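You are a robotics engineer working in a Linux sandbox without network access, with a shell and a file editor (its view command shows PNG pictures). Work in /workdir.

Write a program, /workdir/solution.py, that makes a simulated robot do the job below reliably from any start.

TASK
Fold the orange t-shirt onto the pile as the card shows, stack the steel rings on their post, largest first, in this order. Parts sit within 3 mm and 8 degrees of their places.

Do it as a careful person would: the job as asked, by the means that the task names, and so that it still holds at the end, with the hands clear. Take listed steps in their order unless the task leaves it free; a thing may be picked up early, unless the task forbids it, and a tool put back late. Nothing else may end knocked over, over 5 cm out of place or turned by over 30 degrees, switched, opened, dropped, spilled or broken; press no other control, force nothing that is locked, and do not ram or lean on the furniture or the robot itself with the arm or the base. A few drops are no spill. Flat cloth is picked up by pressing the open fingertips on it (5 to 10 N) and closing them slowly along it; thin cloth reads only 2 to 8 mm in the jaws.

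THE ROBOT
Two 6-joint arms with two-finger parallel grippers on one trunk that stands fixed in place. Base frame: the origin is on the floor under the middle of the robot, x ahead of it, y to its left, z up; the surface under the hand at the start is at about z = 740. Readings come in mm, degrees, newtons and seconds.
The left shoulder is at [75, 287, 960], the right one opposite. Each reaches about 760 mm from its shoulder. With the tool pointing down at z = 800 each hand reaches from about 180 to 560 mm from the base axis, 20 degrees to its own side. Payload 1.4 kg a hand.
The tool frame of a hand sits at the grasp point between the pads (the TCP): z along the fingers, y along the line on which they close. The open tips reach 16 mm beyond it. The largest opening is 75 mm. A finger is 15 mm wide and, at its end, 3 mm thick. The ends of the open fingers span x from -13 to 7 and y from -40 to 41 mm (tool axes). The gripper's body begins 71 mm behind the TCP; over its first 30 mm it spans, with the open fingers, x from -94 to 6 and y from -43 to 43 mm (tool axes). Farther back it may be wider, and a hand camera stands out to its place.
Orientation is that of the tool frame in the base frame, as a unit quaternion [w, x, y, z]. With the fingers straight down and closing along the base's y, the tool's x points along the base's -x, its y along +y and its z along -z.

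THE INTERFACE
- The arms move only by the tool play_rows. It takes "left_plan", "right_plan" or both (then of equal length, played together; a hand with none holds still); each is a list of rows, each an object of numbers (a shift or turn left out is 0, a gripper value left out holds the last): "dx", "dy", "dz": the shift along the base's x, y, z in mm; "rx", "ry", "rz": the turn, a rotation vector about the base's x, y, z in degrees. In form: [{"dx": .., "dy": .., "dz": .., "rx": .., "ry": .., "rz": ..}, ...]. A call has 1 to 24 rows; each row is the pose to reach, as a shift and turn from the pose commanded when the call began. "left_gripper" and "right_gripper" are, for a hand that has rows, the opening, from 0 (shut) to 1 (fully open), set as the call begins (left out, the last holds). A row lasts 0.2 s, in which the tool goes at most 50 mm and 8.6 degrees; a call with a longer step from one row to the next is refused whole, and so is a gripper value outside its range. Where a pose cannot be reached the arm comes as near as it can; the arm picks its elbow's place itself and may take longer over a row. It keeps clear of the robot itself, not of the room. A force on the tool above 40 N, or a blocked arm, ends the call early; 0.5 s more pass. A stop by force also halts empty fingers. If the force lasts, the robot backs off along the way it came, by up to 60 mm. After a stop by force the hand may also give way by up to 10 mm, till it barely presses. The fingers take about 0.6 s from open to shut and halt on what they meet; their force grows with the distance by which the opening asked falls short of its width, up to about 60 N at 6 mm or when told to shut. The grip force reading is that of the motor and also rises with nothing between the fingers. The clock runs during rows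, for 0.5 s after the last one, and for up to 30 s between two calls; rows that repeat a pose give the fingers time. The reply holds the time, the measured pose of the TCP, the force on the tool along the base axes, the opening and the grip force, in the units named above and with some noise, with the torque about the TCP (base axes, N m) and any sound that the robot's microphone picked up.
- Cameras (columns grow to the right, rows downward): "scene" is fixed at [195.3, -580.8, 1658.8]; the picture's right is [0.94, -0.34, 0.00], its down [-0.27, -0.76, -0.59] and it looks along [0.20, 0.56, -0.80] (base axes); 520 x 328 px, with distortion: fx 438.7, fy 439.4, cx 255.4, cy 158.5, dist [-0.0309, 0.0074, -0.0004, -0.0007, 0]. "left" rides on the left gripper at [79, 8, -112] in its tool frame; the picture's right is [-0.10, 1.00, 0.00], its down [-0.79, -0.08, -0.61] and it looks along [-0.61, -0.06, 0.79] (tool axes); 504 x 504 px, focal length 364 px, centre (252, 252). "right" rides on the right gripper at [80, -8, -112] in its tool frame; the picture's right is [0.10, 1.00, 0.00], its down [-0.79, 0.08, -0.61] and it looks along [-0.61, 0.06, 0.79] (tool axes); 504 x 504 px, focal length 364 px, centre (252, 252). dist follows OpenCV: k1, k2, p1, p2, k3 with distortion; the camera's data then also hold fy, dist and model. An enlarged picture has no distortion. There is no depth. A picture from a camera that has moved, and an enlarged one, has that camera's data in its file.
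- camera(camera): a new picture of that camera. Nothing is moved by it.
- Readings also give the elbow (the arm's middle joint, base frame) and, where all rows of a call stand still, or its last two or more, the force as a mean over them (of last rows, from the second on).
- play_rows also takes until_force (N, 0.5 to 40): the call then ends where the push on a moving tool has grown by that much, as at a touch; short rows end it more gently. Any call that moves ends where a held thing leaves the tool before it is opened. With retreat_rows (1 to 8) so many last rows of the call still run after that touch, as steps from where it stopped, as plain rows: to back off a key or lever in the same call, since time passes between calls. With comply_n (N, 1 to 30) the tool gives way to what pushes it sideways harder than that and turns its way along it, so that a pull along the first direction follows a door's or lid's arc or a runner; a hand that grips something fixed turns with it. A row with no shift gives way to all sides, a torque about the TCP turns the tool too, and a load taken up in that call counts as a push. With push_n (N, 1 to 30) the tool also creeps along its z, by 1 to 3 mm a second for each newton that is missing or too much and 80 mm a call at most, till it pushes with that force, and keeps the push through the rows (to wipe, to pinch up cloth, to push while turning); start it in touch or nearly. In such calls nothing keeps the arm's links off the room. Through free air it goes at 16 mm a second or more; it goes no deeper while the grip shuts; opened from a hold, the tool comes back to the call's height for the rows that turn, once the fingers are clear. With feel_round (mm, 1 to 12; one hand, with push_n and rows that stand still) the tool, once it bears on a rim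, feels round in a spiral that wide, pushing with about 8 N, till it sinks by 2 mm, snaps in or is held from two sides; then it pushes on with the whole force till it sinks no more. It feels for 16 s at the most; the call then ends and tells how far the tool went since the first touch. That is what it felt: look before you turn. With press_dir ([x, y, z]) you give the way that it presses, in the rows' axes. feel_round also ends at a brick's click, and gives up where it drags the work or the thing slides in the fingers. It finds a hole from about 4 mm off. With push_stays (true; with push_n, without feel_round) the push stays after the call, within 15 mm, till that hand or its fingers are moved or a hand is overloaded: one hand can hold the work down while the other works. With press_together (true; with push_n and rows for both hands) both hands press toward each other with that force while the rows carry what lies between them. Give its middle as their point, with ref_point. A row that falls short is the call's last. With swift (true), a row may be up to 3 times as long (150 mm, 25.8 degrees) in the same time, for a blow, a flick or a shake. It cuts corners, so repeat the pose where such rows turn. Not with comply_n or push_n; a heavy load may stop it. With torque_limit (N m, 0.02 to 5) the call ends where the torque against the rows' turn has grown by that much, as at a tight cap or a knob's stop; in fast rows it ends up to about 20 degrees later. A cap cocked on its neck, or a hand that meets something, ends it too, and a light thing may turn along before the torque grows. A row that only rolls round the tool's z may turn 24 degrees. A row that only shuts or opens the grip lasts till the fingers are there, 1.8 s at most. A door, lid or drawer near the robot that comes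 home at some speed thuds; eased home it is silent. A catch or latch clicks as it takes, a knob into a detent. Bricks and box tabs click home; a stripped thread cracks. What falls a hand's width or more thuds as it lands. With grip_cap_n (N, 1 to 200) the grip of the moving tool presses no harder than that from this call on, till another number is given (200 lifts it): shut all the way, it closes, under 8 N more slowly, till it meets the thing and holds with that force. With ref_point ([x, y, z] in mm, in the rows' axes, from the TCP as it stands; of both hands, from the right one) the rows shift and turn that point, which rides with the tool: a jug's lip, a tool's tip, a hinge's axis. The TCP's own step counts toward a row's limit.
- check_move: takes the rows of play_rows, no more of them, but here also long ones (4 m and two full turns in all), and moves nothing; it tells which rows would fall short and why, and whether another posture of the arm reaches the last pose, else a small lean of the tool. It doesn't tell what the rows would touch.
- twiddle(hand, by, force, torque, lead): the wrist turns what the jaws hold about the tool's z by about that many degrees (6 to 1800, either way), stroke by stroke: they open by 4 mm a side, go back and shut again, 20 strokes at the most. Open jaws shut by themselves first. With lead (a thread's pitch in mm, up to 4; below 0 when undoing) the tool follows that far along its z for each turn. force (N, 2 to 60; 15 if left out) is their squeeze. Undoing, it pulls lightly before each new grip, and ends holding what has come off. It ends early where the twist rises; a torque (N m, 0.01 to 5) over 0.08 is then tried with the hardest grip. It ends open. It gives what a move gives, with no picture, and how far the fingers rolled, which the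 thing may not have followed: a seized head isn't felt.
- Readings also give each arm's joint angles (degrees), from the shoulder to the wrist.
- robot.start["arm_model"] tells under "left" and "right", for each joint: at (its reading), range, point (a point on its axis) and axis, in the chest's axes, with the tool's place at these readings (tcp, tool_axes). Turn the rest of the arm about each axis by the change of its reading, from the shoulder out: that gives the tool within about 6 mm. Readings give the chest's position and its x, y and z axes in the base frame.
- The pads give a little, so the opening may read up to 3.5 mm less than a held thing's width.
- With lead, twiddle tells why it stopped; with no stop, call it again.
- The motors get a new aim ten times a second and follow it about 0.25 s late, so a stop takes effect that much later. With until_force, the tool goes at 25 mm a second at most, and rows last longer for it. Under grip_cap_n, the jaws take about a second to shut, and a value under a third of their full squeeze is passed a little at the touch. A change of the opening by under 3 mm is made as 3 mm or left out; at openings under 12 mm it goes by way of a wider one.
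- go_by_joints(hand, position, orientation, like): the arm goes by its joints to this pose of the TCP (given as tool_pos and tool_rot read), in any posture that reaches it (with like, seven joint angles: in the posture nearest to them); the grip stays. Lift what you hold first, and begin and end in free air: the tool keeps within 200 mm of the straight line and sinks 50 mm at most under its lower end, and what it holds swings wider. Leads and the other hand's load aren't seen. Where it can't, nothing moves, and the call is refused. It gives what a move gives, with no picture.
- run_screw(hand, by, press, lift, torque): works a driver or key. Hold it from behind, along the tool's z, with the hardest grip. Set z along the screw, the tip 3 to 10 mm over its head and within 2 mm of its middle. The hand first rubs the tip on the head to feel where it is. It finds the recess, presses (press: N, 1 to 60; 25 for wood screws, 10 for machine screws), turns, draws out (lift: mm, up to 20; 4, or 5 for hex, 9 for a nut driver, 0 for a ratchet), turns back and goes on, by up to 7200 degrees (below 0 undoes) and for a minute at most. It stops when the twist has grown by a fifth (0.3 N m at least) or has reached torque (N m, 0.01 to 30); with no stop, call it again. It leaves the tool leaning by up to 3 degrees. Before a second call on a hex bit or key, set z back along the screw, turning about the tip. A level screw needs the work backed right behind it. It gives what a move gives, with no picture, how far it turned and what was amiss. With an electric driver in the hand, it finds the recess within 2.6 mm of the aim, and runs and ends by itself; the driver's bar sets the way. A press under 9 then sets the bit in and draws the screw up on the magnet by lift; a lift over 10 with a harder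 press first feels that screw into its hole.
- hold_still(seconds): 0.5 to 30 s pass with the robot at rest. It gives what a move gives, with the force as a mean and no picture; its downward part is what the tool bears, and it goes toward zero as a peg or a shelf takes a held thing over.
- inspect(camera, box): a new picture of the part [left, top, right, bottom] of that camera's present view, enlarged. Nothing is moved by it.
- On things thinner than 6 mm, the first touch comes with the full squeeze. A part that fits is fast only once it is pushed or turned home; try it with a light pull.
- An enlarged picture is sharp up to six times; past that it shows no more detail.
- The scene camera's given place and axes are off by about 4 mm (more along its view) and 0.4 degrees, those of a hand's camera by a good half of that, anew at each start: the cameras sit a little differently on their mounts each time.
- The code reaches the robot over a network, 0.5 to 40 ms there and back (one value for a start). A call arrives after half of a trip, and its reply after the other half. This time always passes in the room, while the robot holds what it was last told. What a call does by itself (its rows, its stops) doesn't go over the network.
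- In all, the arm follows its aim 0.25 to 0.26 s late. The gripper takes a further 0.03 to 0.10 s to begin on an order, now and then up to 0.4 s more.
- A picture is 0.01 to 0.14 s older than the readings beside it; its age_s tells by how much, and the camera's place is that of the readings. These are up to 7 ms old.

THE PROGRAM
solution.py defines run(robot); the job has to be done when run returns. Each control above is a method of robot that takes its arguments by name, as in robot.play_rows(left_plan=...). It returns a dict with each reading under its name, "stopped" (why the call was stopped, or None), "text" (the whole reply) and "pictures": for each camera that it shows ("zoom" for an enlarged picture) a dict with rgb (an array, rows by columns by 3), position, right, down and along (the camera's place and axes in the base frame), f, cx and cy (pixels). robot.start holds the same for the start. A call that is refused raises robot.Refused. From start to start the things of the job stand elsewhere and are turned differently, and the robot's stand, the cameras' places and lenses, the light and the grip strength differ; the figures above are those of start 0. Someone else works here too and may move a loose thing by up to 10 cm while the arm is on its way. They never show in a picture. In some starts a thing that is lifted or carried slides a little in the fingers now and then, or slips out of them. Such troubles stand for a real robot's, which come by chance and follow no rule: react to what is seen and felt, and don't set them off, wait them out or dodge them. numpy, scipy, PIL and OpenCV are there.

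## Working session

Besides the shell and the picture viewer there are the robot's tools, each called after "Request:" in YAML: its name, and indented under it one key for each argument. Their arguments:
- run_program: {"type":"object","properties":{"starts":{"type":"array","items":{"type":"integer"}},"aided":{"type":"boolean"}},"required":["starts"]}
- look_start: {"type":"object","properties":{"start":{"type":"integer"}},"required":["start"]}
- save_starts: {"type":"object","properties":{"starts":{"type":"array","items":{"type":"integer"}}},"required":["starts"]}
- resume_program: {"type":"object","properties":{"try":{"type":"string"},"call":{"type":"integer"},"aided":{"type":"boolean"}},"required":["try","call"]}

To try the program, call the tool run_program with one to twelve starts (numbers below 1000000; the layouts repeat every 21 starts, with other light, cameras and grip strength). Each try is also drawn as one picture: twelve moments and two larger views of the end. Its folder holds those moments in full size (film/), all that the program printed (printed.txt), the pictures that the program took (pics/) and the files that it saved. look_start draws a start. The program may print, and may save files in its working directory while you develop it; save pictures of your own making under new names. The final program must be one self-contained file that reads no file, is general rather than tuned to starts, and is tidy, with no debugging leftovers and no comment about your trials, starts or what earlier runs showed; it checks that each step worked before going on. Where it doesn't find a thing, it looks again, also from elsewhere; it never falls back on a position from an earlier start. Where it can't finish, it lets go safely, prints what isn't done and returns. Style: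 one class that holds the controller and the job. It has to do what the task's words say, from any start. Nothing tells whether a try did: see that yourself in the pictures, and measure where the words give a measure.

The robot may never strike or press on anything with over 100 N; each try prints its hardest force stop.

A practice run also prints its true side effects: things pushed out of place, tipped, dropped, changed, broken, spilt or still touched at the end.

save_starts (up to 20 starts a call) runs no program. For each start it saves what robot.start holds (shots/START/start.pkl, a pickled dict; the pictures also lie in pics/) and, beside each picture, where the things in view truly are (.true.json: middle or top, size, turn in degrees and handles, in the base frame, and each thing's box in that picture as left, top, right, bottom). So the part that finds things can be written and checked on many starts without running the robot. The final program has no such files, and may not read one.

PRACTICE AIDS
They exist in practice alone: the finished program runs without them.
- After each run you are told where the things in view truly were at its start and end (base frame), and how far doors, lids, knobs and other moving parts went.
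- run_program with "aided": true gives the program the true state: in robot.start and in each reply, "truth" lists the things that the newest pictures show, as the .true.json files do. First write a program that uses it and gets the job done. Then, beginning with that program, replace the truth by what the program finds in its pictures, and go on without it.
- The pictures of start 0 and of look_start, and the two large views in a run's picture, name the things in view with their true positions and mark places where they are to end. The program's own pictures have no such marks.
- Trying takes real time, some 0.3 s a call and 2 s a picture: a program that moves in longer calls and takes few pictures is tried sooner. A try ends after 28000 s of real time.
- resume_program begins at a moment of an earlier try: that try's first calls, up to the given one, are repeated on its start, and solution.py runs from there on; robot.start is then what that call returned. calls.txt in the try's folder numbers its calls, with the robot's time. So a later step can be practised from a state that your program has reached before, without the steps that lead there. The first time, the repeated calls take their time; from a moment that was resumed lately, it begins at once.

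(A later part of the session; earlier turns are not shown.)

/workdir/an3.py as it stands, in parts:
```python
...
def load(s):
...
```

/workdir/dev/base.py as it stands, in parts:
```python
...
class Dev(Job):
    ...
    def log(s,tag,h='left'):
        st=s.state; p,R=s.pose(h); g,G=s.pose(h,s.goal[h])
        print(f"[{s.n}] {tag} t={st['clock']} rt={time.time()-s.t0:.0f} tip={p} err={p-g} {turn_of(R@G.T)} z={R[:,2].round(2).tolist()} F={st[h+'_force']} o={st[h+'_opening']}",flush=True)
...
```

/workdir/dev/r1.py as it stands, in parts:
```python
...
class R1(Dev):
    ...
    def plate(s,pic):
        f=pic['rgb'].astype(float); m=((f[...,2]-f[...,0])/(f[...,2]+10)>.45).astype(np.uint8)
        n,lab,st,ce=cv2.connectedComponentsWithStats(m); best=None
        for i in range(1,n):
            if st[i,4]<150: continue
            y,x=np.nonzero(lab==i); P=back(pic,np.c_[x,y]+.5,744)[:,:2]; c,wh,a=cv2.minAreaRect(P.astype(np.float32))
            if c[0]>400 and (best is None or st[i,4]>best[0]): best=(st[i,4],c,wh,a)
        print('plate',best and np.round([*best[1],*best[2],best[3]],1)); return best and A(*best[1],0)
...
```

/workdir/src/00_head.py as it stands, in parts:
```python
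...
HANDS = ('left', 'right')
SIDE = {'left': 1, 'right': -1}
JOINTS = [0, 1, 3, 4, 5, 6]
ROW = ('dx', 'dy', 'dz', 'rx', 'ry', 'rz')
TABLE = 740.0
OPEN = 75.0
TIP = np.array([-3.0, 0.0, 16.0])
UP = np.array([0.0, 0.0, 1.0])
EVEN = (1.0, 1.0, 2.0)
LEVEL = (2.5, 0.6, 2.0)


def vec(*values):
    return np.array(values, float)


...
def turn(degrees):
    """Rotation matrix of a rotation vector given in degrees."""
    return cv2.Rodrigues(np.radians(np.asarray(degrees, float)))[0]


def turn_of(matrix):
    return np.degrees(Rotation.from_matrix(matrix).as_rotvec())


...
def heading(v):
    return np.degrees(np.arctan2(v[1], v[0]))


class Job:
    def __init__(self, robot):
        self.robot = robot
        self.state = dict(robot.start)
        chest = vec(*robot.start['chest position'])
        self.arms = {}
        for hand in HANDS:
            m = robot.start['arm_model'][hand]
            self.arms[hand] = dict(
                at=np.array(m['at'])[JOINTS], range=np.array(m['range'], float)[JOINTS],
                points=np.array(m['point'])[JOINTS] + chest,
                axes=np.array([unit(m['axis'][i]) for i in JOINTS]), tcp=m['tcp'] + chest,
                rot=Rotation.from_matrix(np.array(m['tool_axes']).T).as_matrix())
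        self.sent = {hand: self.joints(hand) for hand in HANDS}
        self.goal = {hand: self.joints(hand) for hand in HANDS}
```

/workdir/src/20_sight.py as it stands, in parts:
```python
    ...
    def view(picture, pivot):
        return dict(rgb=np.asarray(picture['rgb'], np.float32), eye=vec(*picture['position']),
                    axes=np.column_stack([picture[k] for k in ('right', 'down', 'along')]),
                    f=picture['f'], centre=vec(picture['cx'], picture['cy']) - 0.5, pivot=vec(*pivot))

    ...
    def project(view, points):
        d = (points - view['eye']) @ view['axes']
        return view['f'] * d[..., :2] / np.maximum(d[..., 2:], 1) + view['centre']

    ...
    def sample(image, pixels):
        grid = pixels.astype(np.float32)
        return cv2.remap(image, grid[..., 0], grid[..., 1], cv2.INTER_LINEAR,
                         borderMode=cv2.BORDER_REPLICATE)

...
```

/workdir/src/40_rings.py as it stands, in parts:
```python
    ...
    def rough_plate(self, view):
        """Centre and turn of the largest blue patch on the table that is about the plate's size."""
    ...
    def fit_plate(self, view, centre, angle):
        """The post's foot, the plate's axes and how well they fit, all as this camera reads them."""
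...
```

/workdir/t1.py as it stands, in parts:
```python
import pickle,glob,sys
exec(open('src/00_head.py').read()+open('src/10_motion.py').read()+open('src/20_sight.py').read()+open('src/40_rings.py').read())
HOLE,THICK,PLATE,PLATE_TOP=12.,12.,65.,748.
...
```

```bash
cd /workdir; python3 - <<'E'
s=open('src/00_head.py').read()
s=s.replace("""LEVEL = (2.5, 0.6, 2.0)
""","""LEVEL = (2.5, 0.6, 2.0)

RINGS = (58.0, 49.0, 40.0, 31.0)
HOLE, THICK = 12.0, 12.0
PLATE, PLATE_TOP, POST = 63.6, TABLE + 8, 56.0
""")
s=s.replace("""class Job:
""","""def flat(v):
    return vec(v[0], v[1], 0)


class Unfinished(Exception):
    pass


class Job:
""")
s=s[:s.index("        self.sent = ")]+"""        self.sent = {hand: self.joints(hand) for hand in HANDS}
        self.goal = {hand: self.joints(hand) for hand in HANDS}
        self.lead = {hand: np.zeros(6) for hand in HANDS}
        self.loose, self.plate, self.pile = {}, None, None
"""
open('src/00_head.py','w').write(s)
E
cat > src/10_motion.py <<'E'

    # ------------------------------------------------------------------- arms

    def call(self, name, **arguments):
        reply = getattr(self.robot, name)(**arguments)
        self.state.update(reply)
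        return reply

    def joints(self, hand):
        """The joint readings, made to agree with the steadier reading of the tool's place."""
        q = np.array(self.state[hand + '_joint angles'], float)[JOINTS]
        tcp, _, points, axes = self.chain(hand, q)
        jac = np.radians(np.cross(axes, tcp - points).T)
        return q + np.linalg.solve(jac.T @ jac + np.eye(6), jac.T @ (self.state[hand + '_tool_pos'] - tcp))

    def opening(self, hand):
        return self.state[hand + '_opening']

    def chain(self, hand, q):
        """TCP, tool axes, and a point on and the direction of every joint axis."""
        arm = self.arms[hand]
        rot, shift, points, axes = np.eye(3), np.zeros(3), [], []
        for point, axis, angle in zip(arm['points'], arm['axes'], q - arm['at']):
            points.append(rot @ point + shift)
            axes.append(rot @ axis)
            step = turn(axis * angle)
            shift = shift + rot @ (point - step @ point)
            rot = rot @ step
        return rot @ arm['tcp'] + shift, rot @ arm['rot'], np.array(points), np.array(axes)

    def pose(self, hand, q=None, point=TIP):
        tcp, rot = self.chain(hand, self.joints(hand) if q is None else q)[:2]
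        return tcp + rot @ point, rot

    def aim(self, hand, point=TIP):
        return self.pose(hand, self.goal[hand], point)

    def bearing(self, hand, place):
        return heading(place - self.arms[hand]['points'][0])

    def solve(self, hand, place, rot, q, point=TIP, give=EVEN):
        """Joints that put a point of the tool at a place, as nearly in the attitude as they can.

        give weighs a miss about the tool's x, y and z."""
        low, high = (self.arms[hand]['range'] + [3, -3]).T
        low[2], low[4], high[4] = 35, 18, 162
        q = np.clip(q, low, high)
        weight = 12 * np.array(give)[:, None] * rot.T
        for _ in range(60):
            tcp, now, points, axes = self.chain(hand, q)
            at = tcp + now @ point
            miss = np.r_[place - at, weight @ cv2.Rodrigues(rot @ now.T)[0].ravel()]
            jac = np.vstack([np.cross(axes, at - points).T, weight @ axes.T])
            free = np.ones(6, bool)
            for _ in range(3):
                j = jac * free
                step = np.degrees(np.linalg.solve(j.T @ j + 4 * np.eye(6), j.T @ miss))
                stuck = ((q <= low) & (step < 0)) | ((q >= high) & (step > 0))
                if not stuck.any():
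                    break
                free &= ~stuck
            size = np.abs(step).max()
            q = np.clip(q + step * min(1, 12 / max(size, 1e-9)), low, high)
            if size < 0.01:
                break
        return q

    def reach(self, hand, place, rot, point=TIP, give=EVEN):
        """Joints for a pose, sought from the arm's plain posture."""
        bearing = self.bearing(hand, place)
        roll = (heading(rot[:, 1]) - 90 - bearing + 180) % 360 - 180
        seed = vec(-SIDE[hand] * bearing, 30, 85, 60, 90, SIDE[hand] * np.clip(roll, -110, 110))
        return self.solve(hand, place, rot, seed, point, give)

    def can_reach(self, hand, place, rot):
        at, now = self.pose(hand, self.reach(hand, place, rot))
        return np.linalg.norm(at - place) < 1 and np.linalg.norm(turn_of(now @ rot.T)) < 1

    @staticmethod
    def friction(q):
        """How far each joint's command must lead for it to move down, and up."""
        lift = max(q[1], -10)
        return (-vec(0.3, 0.65 + 0.03 * lift, 1.2, 1.1, 1.0, 1.2),
                vec(0.3, 1.05 + 0.011 * lift, 1.0, 1.2, 1.0, 1.2))

    def shift(self, hand, start, end):
        """The row that takes the tool from one set of joints to another."""
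        (a, ra), (b, rb) = self.chain(hand, start)[:2], self.chain(hand, end)[:2]
        return np.r_[b - a, turn_of(rb @ ra.T)]

    def split(self, start, end):
        """Joint commands from one to another, for each hand, in steps that a row can take."""
        moves = [self.shift(hand, start[hand], end[hand]) for hand in end]
        if all(np.linalg.norm(m[:3]) < 49 and np.linalg.norm(m[3:]) < 8.4 for m in moves):
            return [end]
        middle = {hand: (start[hand] + end[hand]) / 2 for hand in end}
        return self.split(start, middle) + self.split(middle, end)

    def send(self, rows, width=None):
        """Plays joint commands, a list for each hand. False if the call was stopped."""
        steps = [self.sent]
        for step in zip(*rows.values()):
            steps += self.split(steps[-1], dict(zip(rows, step)))
        grips = {} if width is None else {
            hand + '_gripper': float(np.clip(width / OPEN, 0, 1)) for hand in rows}
        for first in range(1, len(steps), 24):
            part = steps[first:first + 24]
            plans = {hand + '_plan': [dict(zip(ROW, map(float, self.shift(hand, self.sent[hand], step[hand]))))
                                      for step in part] for hand in rows}
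            reply = self.call('play_rows', **plans, **grips)
            self.sent = dict(self.sent, **part[-1])
            for hand in rows:
                if reply['stopped']:
                    self.goal[hand], self.lead[hand] = self.joints(hand), np.zeros(6)
                if reply['stopped'] or hand + ' hand out of reach' in reply['text']:
                    self.resync(hand)
            if reply['stopped']:
                return False
        return True

    def resync(self, hand):
        """In free air the command lies ahead of the joints by no more than their friction."""
        self.sent[hand] = self.joints(hand) + self.lead[hand]

    def drive(self, goals, width=None, hold=0):
        """Moves through joint goals, leading each joint by its friction."""
        rows = {}
        for hand, way in goals.items():
            q = self.joints(hand)
            lead, rows[hand] = self.sent[hand] - q, []
            low, high = (self.arms[hand]['range'] + [0.3, -0.3]).T
            for goal in way:
                lead = np.clip(lead + 8 * (goal - q), *self.friction(goal))
                rows[hand].append(np.clip(goal + lead, low, high))
                q = goal
            rows[hand] += rows[hand][-1:] * hold
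            self.goal[hand], self.lead[hand] = way[-1], lead
        return self.send(rows, width)

    def follow(self, paths, width=None, hold=0, point=TIP, give=EVEN):
        """Takes a point of each tool through its list of poses, one to a row."""
        goals = {}
        for hand, poses in paths.items():
            q, goals[hand] = self.goal[hand], []
            for place, rot in poses:
                q = self.solve(hand, place, rot, q, point, give)
                goals[hand].append(q)
        return self.drive(goals, width, hold)

    def move(self, targets, width=None, pace=40, point=TIP, **options):
        """Straight to a pose for each hand; an attitude of None keeps the present one."""
        ends = {}
        for hand, (place, rot) in targets.items():
            start, now = self.aim(hand, point)
            ends[hand] = start, now, place - start, turn_of((now if rot is None else rot) @ now.T)
        n = int(np.ceil(max(max(np.linalg.norm(way) / pace, np.linalg.norm(swing) / 7.5, 1)
                            for _, _, way, swing in ends.values())))
        paths = {hand: [(start + way * k / n, turn(swing * k / n) @ now) for k in range(1, n + 1)]
                 for hand, (start, now, way, swing) in ends.items()}
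        return self.follow(paths, width, point=point, **options)

    def move_by(self, hands, way, width=None, **options):
        return self.move({hand: (self.aim(hand)[0] + way, None) for hand in hands}, width, **options)

    def travel(self, targets, width=None, hold=0, point=TIP, give=EVEN):
        """Goes through free air by the joints, never sinking below the lower end of the way."""
        ends = {hand: (self.goal[hand], self.reach(hand, place, rot, point, give))
                for hand, (place, rot) in targets.items()}
        n = int(np.ceil(max(max(np.linalg.norm(self.shift(hand, a, b)[:3]) / 40,
                                np.abs(b - a).max() / 7, 1) for hand, (a, b) in ends.items())))
        goals = {hand: [] for hand in ends}
        for hand, (start, end) in ends.items():
            low, high = self.pose(hand, start)[0][2], self.pose(hand, end)[0][2]
            for k in range(1, n):
                q = start + (end - start) * k / n
                at, now = self.pose(hand, q)
                at[2] = low + (high - low) * k / n
                goals[hand].append(self.solve(hand, at, now, q))
            goals[hand].append(end)
        return self.drive(goals, width, hold)

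    def creep(self, hands):
        """One exact step to the goal: each joint takes up its slack and then moves by its miss."""
        rows = {}
        for hand in hands:
            q, lead = self.joints(hand), self.lead[hand]
            miss = self.goal[hand] - q
            wanted = np.abs(miss) > vec(0.04, 0.05, 0.06, 0.1, 0.1, 0.3)
            low, high = self.friction(q)
            slack = 0.8 * wanted * (np.where(miss > 0, high, low) - lead)
            rows[hand] = [self.sent[hand] + wanted * miss + slack] * 2
            self.lead[hand] = lead + slack
        return self.send(rows)

    def miss(self, hand):
        """How far the fingertips are from their goal."""
        return self.pose(hand)[0] - self.aim(hand)[0]

    def settle(self, hands, within=2.0, tries=3):
        """Corrects, in free air, what the soft joints have left of the last move."""
        for _ in range(tries):
            off = [hand for hand in hands if np.linalg.norm(self.miss(hand)) > within]
            if not off or not self.creep(off):
                break
        for hand in hands:
            self.resync(hand)

    def grip(self, hands, width, rows=1):
        return self.send({hand: [self.sent[hand]] * rows for hand in hands}, width)
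E
cat >> src/20_sight.py <<'E'

    def from_above(self, view, height, xs, ys):
        """The picture laid on a level, a pixel to the millimetre, with the places of its pixels.

        The last of the three marks what the camera sees there past its own shut fingers."""
        places = np.dstack(np.meshgrid(np.arange(*xs), np.arange(*ys), [height], indexing='ij'))
        pixels = self.project(view, places)
        across, down = np.moveaxis((pixels - view['centre']) / view['f'], -1, 0)
        seen = ((pixels >= 1) & (pixels < vec(*view['rgb'].shape[1::-1]) - 2)).all(-1)
        seen &= (np.abs(across) > 0.72 * (down + 0.21)) & (down < 0.38)
        return self.sample(view['rgb'], pixels), places, seen
E
cat >> src/40_rings.py <<'E'

    def rings_in(self, view):
        """The loose rings that a view from above shows, by size, each with the clutter around it."""
        rgb, places, seen = self.from_above(view, TABLE + THICK, (300, 790), (-540, 200))
        grain = self.grain(dict(rgb=rgb)) * seen[..., None]
        x, y = np.meshgrid(*[np.arange(-36, 37)] * 2)
        double, radii = 2 * np.arctan2(y, x), np.arange(13, 33)

        def circle(radius):
            band = np.exp(-2 * (np.hypot(x, y) - radius) ** 2)
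            return sum(cv2.filter2D(grain[..., k], -1, band * part(double) / band.sum())
                       for k, part in enumerate((np.cos, np.sin)))

        scores = np.array([circle(radius) for radius in radii]) + 0.4 * circle(HOLE / 2)
        best, discs, rings = scores.max(0), [], {}
        while best.max() > 0.6:
            peak = np.unravel_index(best.argmax(), best.shape)
            centre, radius = places[peak] - UP * THICK / 2, radii[scores[(slice(None), *peak)].argmax()]
            best[np.hypot(*(places - centre)[..., :2].transpose(2, 0, 1)) < radius + 12] = 0
            if self.plate is None or np.linalg.norm(flat(centre - self.plate[0])) > 38:
                discs.append((centre, radius))
        clutter = self.clutter(rgb, places, seen, discs)
        for centre, radius in discs:
            size = min(RINGS, key=lambda size: abs(np.log(size / 2 / radius)))
            others = clutter[np.linalg.norm((clutter - centre)[:, :2], axis=1) > radius + 4]
            rings.setdefault(size, dict(centre=centre, clutter=others - flat(centre)))
        return rings

    def clutter(self, rgb, places, seen, discs):
        """Points on all that isn't bare table, each at the height that it may reach."""
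        tone = np.log(cv2.GaussianBlur(rgb, (0, 0), 2) + 10)
        tone -= np.median(tone[seen & (places[..., 0] > 430) & (places[..., 0] < 680)], axis=0)
        odd = (np.ptp(tone, axis=2) > 0.13) | (tone.mean(2) < -1.0)
        tops = (TABLE + 80) * cv2.morphologyEx((odd & seen).astype(np.uint8), cv2.MORPH_OPEN, np.ones((9, 9)))
        low = [(centre, radius, THICK) for centre, radius in discs]
        low += [] if self.plate is None else [(self.plate[0], 42, 8)]
        distances = [np.linalg.norm((places - centre)[..., :2], axis=2) - radius for centre, radius, _ in low]
        for distance in distances:
            tops[distance < 18] = 0
        for distance, (_, _, height) in zip(distances, low):
            tops[distance < 0] = TABLE + height
        points = np.dstack([places[..., :2], tops])[::5, ::5].reshape(-1, 3)
        return points[points[:, 2] > 0]
E
cat > t2.py <<'E'
import pickle,glob,sys,time
exec(open('src/00_head.py').read()+open('src/10_motion.py').read()+open('src/20_sight.py').read()+open('src/40_rings.py').read())
np.set_printoptions(precision=0,suppress=True,linewidth=190)
j=Job.__new__(Job); ims=[]
for d in sorted(glob.glob('runs/'+sys.argv[1]+'*')):
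  for n in ('s0','s1'):
    pk=pickle.load(open(f'{d}/{n}.pkl','rb')); v=j.view(pk,pk['tcp']); j.plate=None
    r=j.rough_plate(v)
    if r:
        c,Rp,sh=j.fit_plate(v,*r); j.plate=(c,0)
    t=time.time(); R=j.rings_in(v)
    tr={t['size'][0]:np.array(t['centre']) for t in pk['truth'] if 'ring' in t['name']}
    print(d[5:],n,r and (turn_of(Rp@turn([0,0,-heading(Rp[:,0])])),round(sh,2)),{k:(x['centre']-tr[k])[:2] if k in tr else 'FALSE' for k,x in R.items()},'missed',[k for k in tr if k not in R],round(time.time()-t,1))
    rgb,pl,seen=j.from_above(v,752,(300,790),(-540,200)); im=np.ascontiguousarray((rgb*(.5+.5*seen[...,None]))[...,::-1].astype(np.uint8))
    for k,x in R.items():
        cv2.circle(im,(int(x['centre'][1]+540),int(x['centre'][0]-300)),int(k/2),(0,255,0),2)
    for p in x['clutter']+flat(x['centre']): cv2.circle(im,(int(p[1]+540),int(p[0]-300)),1,(0,0,255) if p[2]>800 else (255,255,0),-1)
    ims.append(cv2.resize(im,None,fx=.6,fy=.6,interpolation=cv2.INTER_AREA))
cv2.imwrite('pics/m.png',np.vstack([np.hstack(ims[i:i+4]) for i in range(0,len(ims),4)]))
E
python3 t2.py 012
```

```text
012_start0 s0 (array([3., 1., 0.]), np.float64(0.89)) {58.0: array([11.,  0.]), 40.0: array([2., 5.]), 49.0: array([25., -1.]), 31.0: array([ 3., -5.])} missed [] 4.9
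012_start0 s1 (array([ 1., -2., -0.]), np.float64(0.94)) {58.0: array([-12.,  -2.]), 49.0: array([ 1., -6.]), 31.0: array([-23.,  -6.]), 40.0: array([-20.,   4.])} missed [] 4.4
012_start112 s0 (array([-0., -2., -0.]), np.float64(0.82)) {49.0: array([-3., -8.]), 58.0: array([ 5., -2.])} missed [40.0, 31.0] 4.3
012_start112 s1 (array([ 0., -5., -0.]), np.float64(0.93)) {40.0: array([8., 3.]), 49.0: array([13.,  8.]), 58.0: array([20.,  7.])} missed [31.0] 4.1
012_start135 s0 (array([ 0., -1., -0.]), np.float64(0.92)) {58.0: array([ 5., -6.]), 31.0: array([15., -8.]), 40.0: array([  6., -16.]), 49.0: array([ 22., -13.])} missed [] 5.1
012_start135 s1 (array([ 1., -4., -0.]), np.float64(0.91)) {49.0: array([ 9., -9.]), 31.0: array([-1., -4.]), 40.0: array([-11., -10.])} missed [58.0] 4.5
012_start158 s0 (array([-2., -0., -0.]), np.float64(0.93)) {58.0: array([-1., -6.]), 31.0: array([ 3., -5.]), 40.0: array([ 2., -2.]), 49.0: array([-4., -4.])} missed [] 4.8
012_start158 s1 (array([-0., -1., -0.]), np.float64(0.93)) {58.0: array([ 9., -4.]), 49.0: array([8., 0.]), 40.0: array([12., -1.])} missed [31.0] 5.0
012_start22 s0 (array([ 1., -2., -0.]), np.float64(0.88)) {58.0: array([13., -5.]), 49.0: array([16., -6.]), 40.0: array([15., -4.])} missed [31.0] 4.3
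012_start22 s1 (array([ 0., -5., -0.]), np.float64(0.95)) {58.0: array([10.,  6.]), 31.0: array([13.,  8.]), 40.0: array([12.,  2.]), 49.0: array([16.,  3.])} missed [] 4.9
012_start44 s0 (array([-2.,  2.,  0.]), np.float64(0.91)) {58.0: array([ -6., -13.]), 31.0: array([ -6., -11.]), 49.0: array([-14., -21.])} missed [40.0] 5.0
012_start44 s1 (array([-3., -2., -0.]), np.float64(0.92)) {58.0: array([  8., -17.]), 31.0: array([ 10., -20.]), 49.0: array([  5., -14.])} missed [40.0] 4.8
012_start66 s0 (array([3., 3., 0.]), np.float64(0.72)) {31.0: array([-7.,  5.]), 58.0: array([-4.,  2.]), 49.0: array([3., 1.])} missed [40.0] 5.2
012_start66 s1 (array([ 1., -0., -0.]), np.float64(0.95)) {31.0: array([-19.,  -2.]), 58.0: array([-18.,  -5.]), 49.0: array([-11.,  -8.]), 40.0: array([-30.,  -4.])} missed [] 5.4
012_start89 s0 (array([ 1.,  2., -0.]), np.float64(0.83)) {58.0: array([-9., -8.]), 40.0: array([-11.,  -8.]), 49.0: array([-17., -12.]), 31.0: array([ -13., -102.])} missed [] 5.3
012_start89 s1 (array([-1., -1., -0.]), np.float64(0.95)) {58.0: array([ -2., -10.]), 40.0: array([-3., -9.]), 31.0: array([-7., -5.])} missed [49.0] 4.4
```

View /workdir/pics/m.png

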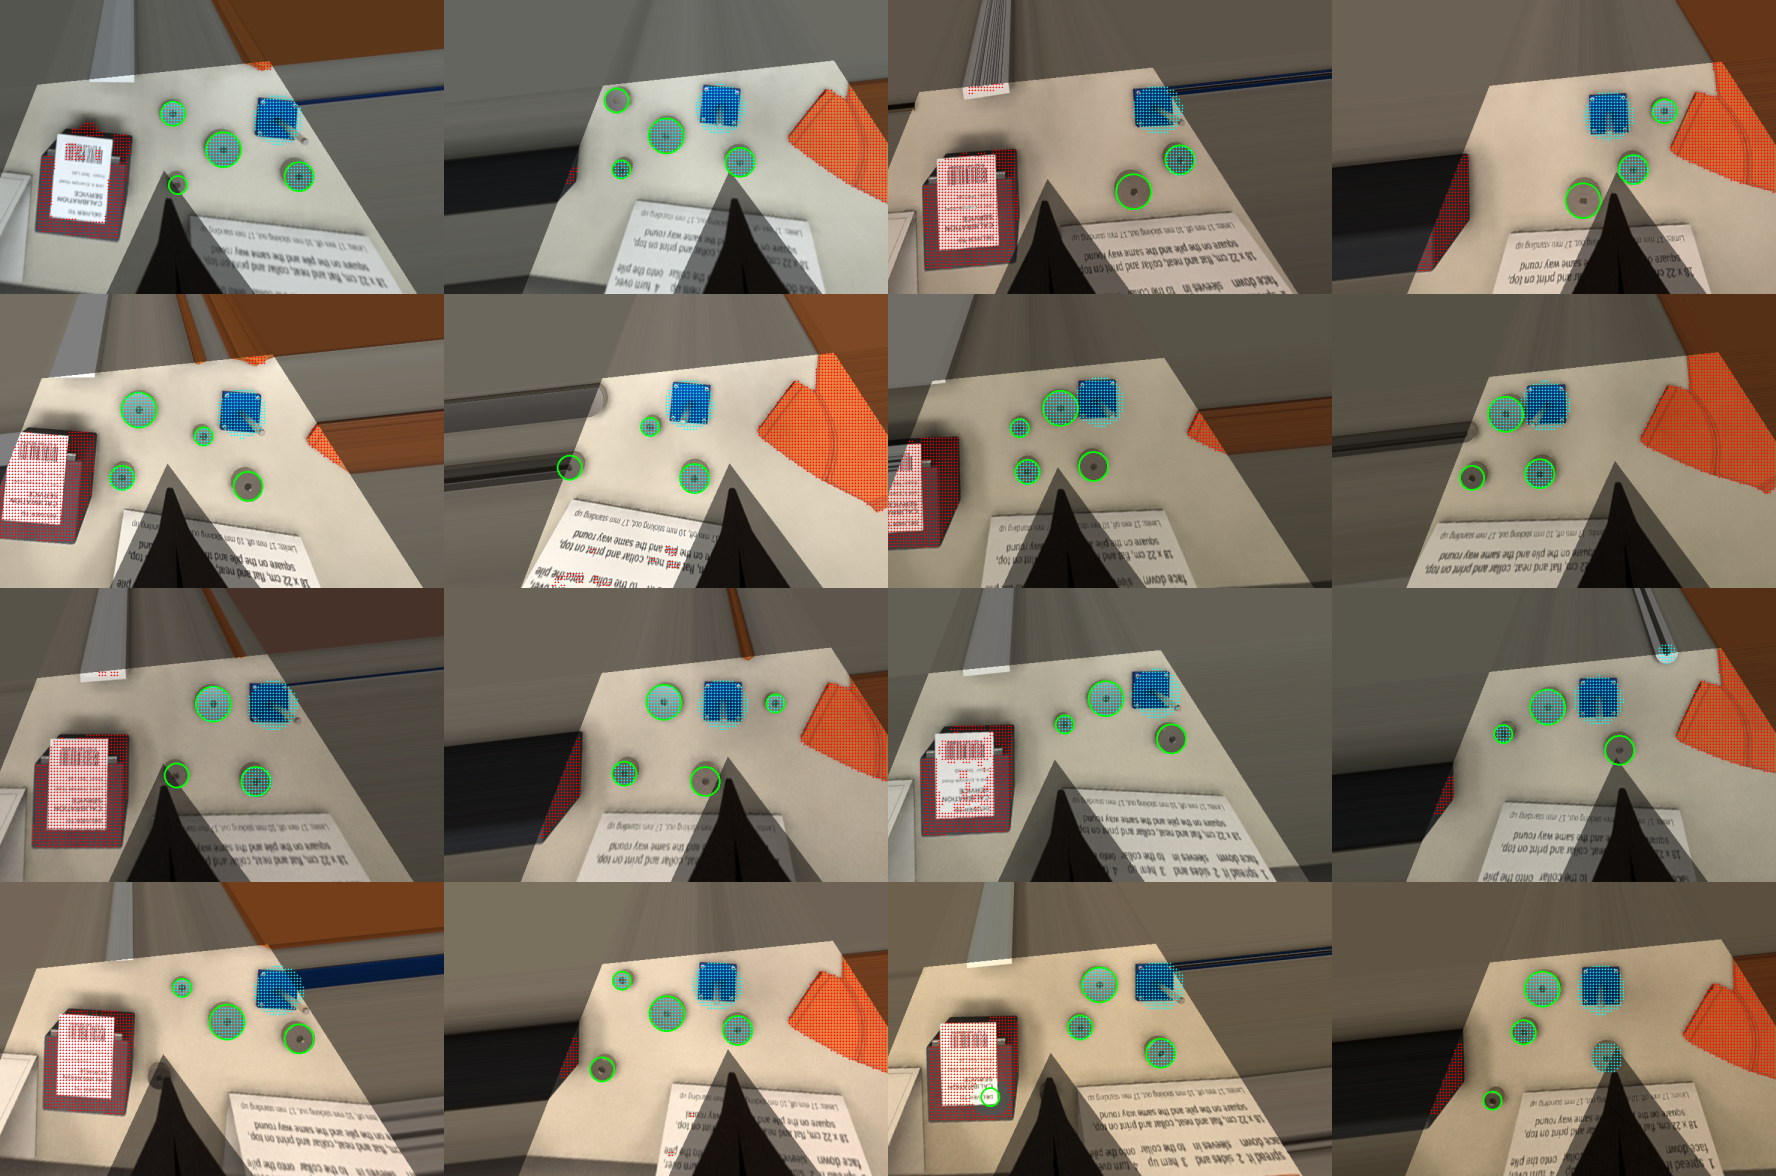

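```bash
cd /workdir; python3 - <<'E'
import pickle,glob,numpy as np
np.set_printoptions(precision=1,suppress=True,linewidth=190)
for d in sorted(glob.glob('runs/012*')):
    out=[]
    for n in ('large','medium','small','tiny'):
        a,b=[pickle.load(open(f'{d}/{n}{k}.pkl','rb')) for k in '23']
        if b['opening']<10: continue
        ta,tb=[np.array([t['centre'] for t in p['truth'] if t['name'].startswith(n)][0]) for p in (a,b)]
        pa,pb=[p['tcp']+p['rot']@[-6,0,14] for p in (a,b)]
        out.append(f"{n[0]} move {pb-pa} diff {(tb-ta)-(pb-pa)}")
    print(d[14:],' | '.join(out))
E
```

```text
0 l move [  5.2   0.6 -10.9] diff [ 0.8 -2.6  1.9] | m move [  0.9  -0.3 -18.2] diff [0.1 0.3 1.2] | s move [  6.1  -6.7 -23.4] diff [ 1.9 -3.3 -0.6] | t move [ -1.6   0.7 -15.7] diff [ 0.6 -0.7  0.7]
112 l move [  4.8   2.  -11.7] diff [ 0.2 -0.   1.7] | m move [  7.9   3.8 -17. ] diff [0.1 0.2 0. ] | s move [ -0.1   4.  -25.7] diff [-0.9  1.   1.7] | t move [ 10.6   1.9 -29.1] diff [-1.6  1.1 -0.9]
135 l move [  3.3  -4.2 -16.3] diff [-0.3 -0.8 -2.7] | m move [ 10.6   4.6 -17.2] diff [-0.6  0.4 -0.8] | t move [  4.9  -3.1 -25.2] diff [0.1 0.1 0.2]
158 l move [  3.6  -3.6 -18. ] diff [-0.6 -0.4 -2. ] | m move [ -1.1   1.1 -18.4] diff [ 0.1 -0.1  0.4] | t move [ -1.7  -1.5 -24. ] diff [ 0.7 -2.5  1. ]
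22 l move [  2.8   0.5 -10.9] diff [ 0.2 -1.5 -0.1] | m move [  0.6   0.6 -10.9] diff [0.4 1.4 0.9] | s move [  5.8   1.9 -18.9] diff [-0.8 -0.9 -0.1] | t move [ -9.4   3.  -26.7] diff [ 0.4 -1.   1.7]
44 m move [  3.6   4.5 -16.3] diff [-0.6  0.5  0.3] | s move [  5.7   7.3 -15.4] diff [-0.7  1.7  0.4] | t move [  1.1  -1.9 -25.3] diff [ 0.9 -1.1  0.3]
66 l move [20.1 -3.   6.1] diff [-0.1 -1.   2.9] | m move [  4.8   3.7 -20.3] diff [0.2 0.3 0.3] | t move [  6.2  -2.1 -20.2] diff [-0.2 -0.9 -0.8]
89 l move [  2.1  -0.8 -25.3] diff [-0.1  0.8 -0.7] | m move [  5.6   2.7 -18.5] diff [-0.6 -0.7  0.5] | s move [  4.4  -2.2 -20. ] diff [ 0.6 -0.8  1. ] | t move [  4.6  -0.3 -19.2] diff [-0.6 -0.7  0.2]
```

```bash
cd /workdir; grep -h "NOTE\|STOP" runs/012*/log.txt | grep -v "went since\|it sank" | cut -c1-250; sed -n 8,16p runs/012_start66/log.txt | cut -c1-200; sed -n 20,36p runs/012_start66/calls.txt | tr '\n' ';'; python3 -c "
import pickle,numpy as np
for n in '0123':
  p=pickle.load(open('runs/012_start66/large%s.pkl'%n,'rb')); print(p['tcp'],p['rot'][:,2].round(3))"
```

```text
STOP 71 stopped in row 1 (right hand): the held thing left the tool; the commanded pose is now the measured one
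NOTE 71 {'heard': 'thud'}
NOTE 58 {'right hand out of reach, approached as far as the arm can': "row 1 (row 1: the arm can't take that pose from this posture; short by 0.0 mm and 4.0 degrees)"}
NOTE 102 {'right hand out of reach, approached as far as the arm can': "row 1 (row 1: the arm can't take that pose from this posture; short by 0.0 mm and 4.0 degrees)"}
[17] post t=15.1 rt=22 tip=[475.1 -80.8 815.6] err=[0.3 0.5 0.6] [ 0.4  0.2 -0.1] z=[0.05, 0.03, -1.0] F=[-0.6, -0.3, -1.6] o=74.5
[25] at large t=22.6 rt=32 tip=[ 525.3 -168.   740.3] err=[-12.1  -4.1   1.3] [-0.8  3.6 -0.1] z=[-0.0, 0.0, -1.0] F=[-1.8, -1.1, 10.3] o=74.5
[26] shut t=24.2 rt=35 tip=[ 524.1 -163.6  739. ] err=[-13.3   0.3   0. ] [ 0.3  3.9 -0.3] z=[-0.01, 0.02, -1.0] F=[-0.7, -0.1, 12.5] o=55.6
{'name': 'large ballast ring', 'centre': [464.0, -67.0, 828.0], 'size': [58.0, 58.0, 12.0], 'yaw': -71.0, 'tilt': 2, 'foot_top_z': [821.0, 835.0]}
{'name': 'large ballast ring', 'centre': [484.0, -71.0, 837.0], 'size': [58.0, 58.0, 12.0], 'yaw': -72.0, 'tilt': 3, 'foot_top_z': [829.0, 844.0]}
[34] over t=30.5 rt=47 tip=[473.8 -81.1 830.3] err=[-4.3 -1.9  1.1] [-0.2  0.9 -0.3] z=[0.04, 0.02, -1.0] F=[-3.2, -1.5, -3.1] o=55.6
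NOTE 35 {'the right tool went since the first touch': [-1.0, -0.3, 0.0]}
chest axes: [[1.0, 0.0, 0.0001], [0.0, 1.0, -0.0001], [-0.0001, 0.0001, 1.0]]
[35] felt t=49.5 rt=77 tip=[477.3 -81.3 811.3] err=[ -0.7  -2.1 -17.9] [ 1.   0.  -0.7] z=[0.05, 0.05, -1.0] F=[3.1, 4.0, 6.0] o=55.6
20 18.6 s play_rows;21 19.4 s play_rows;22 20.1 s play_rows;23 21.0 s play_rows;24 21.0 s camera;25 22.6 s play_rows;26 24.2 s play_rows;27 25.9 s play_rows;28 27.3 s play_rows;29 27.3 s camera;30 28.3 s play_rows;31 29.1 s play_rows;32 29.8 s play_rows;33 30.5 s play_rows;34 30.5 s camera;35 49.5 s play_rows;36 49.5 s camera;[ 541.5 -169.9  870.9] [ 0.139  0.025 -0.99 ]
[ 525.7 -167.1  762.4] [ 0.002 -0.001 -1.   ]
[451.7 -79.3 840.3] [-0.038  0.001 -0.999]
[470.7 -82.6 845.9] [ 0.038  0.024 -0.999]
```

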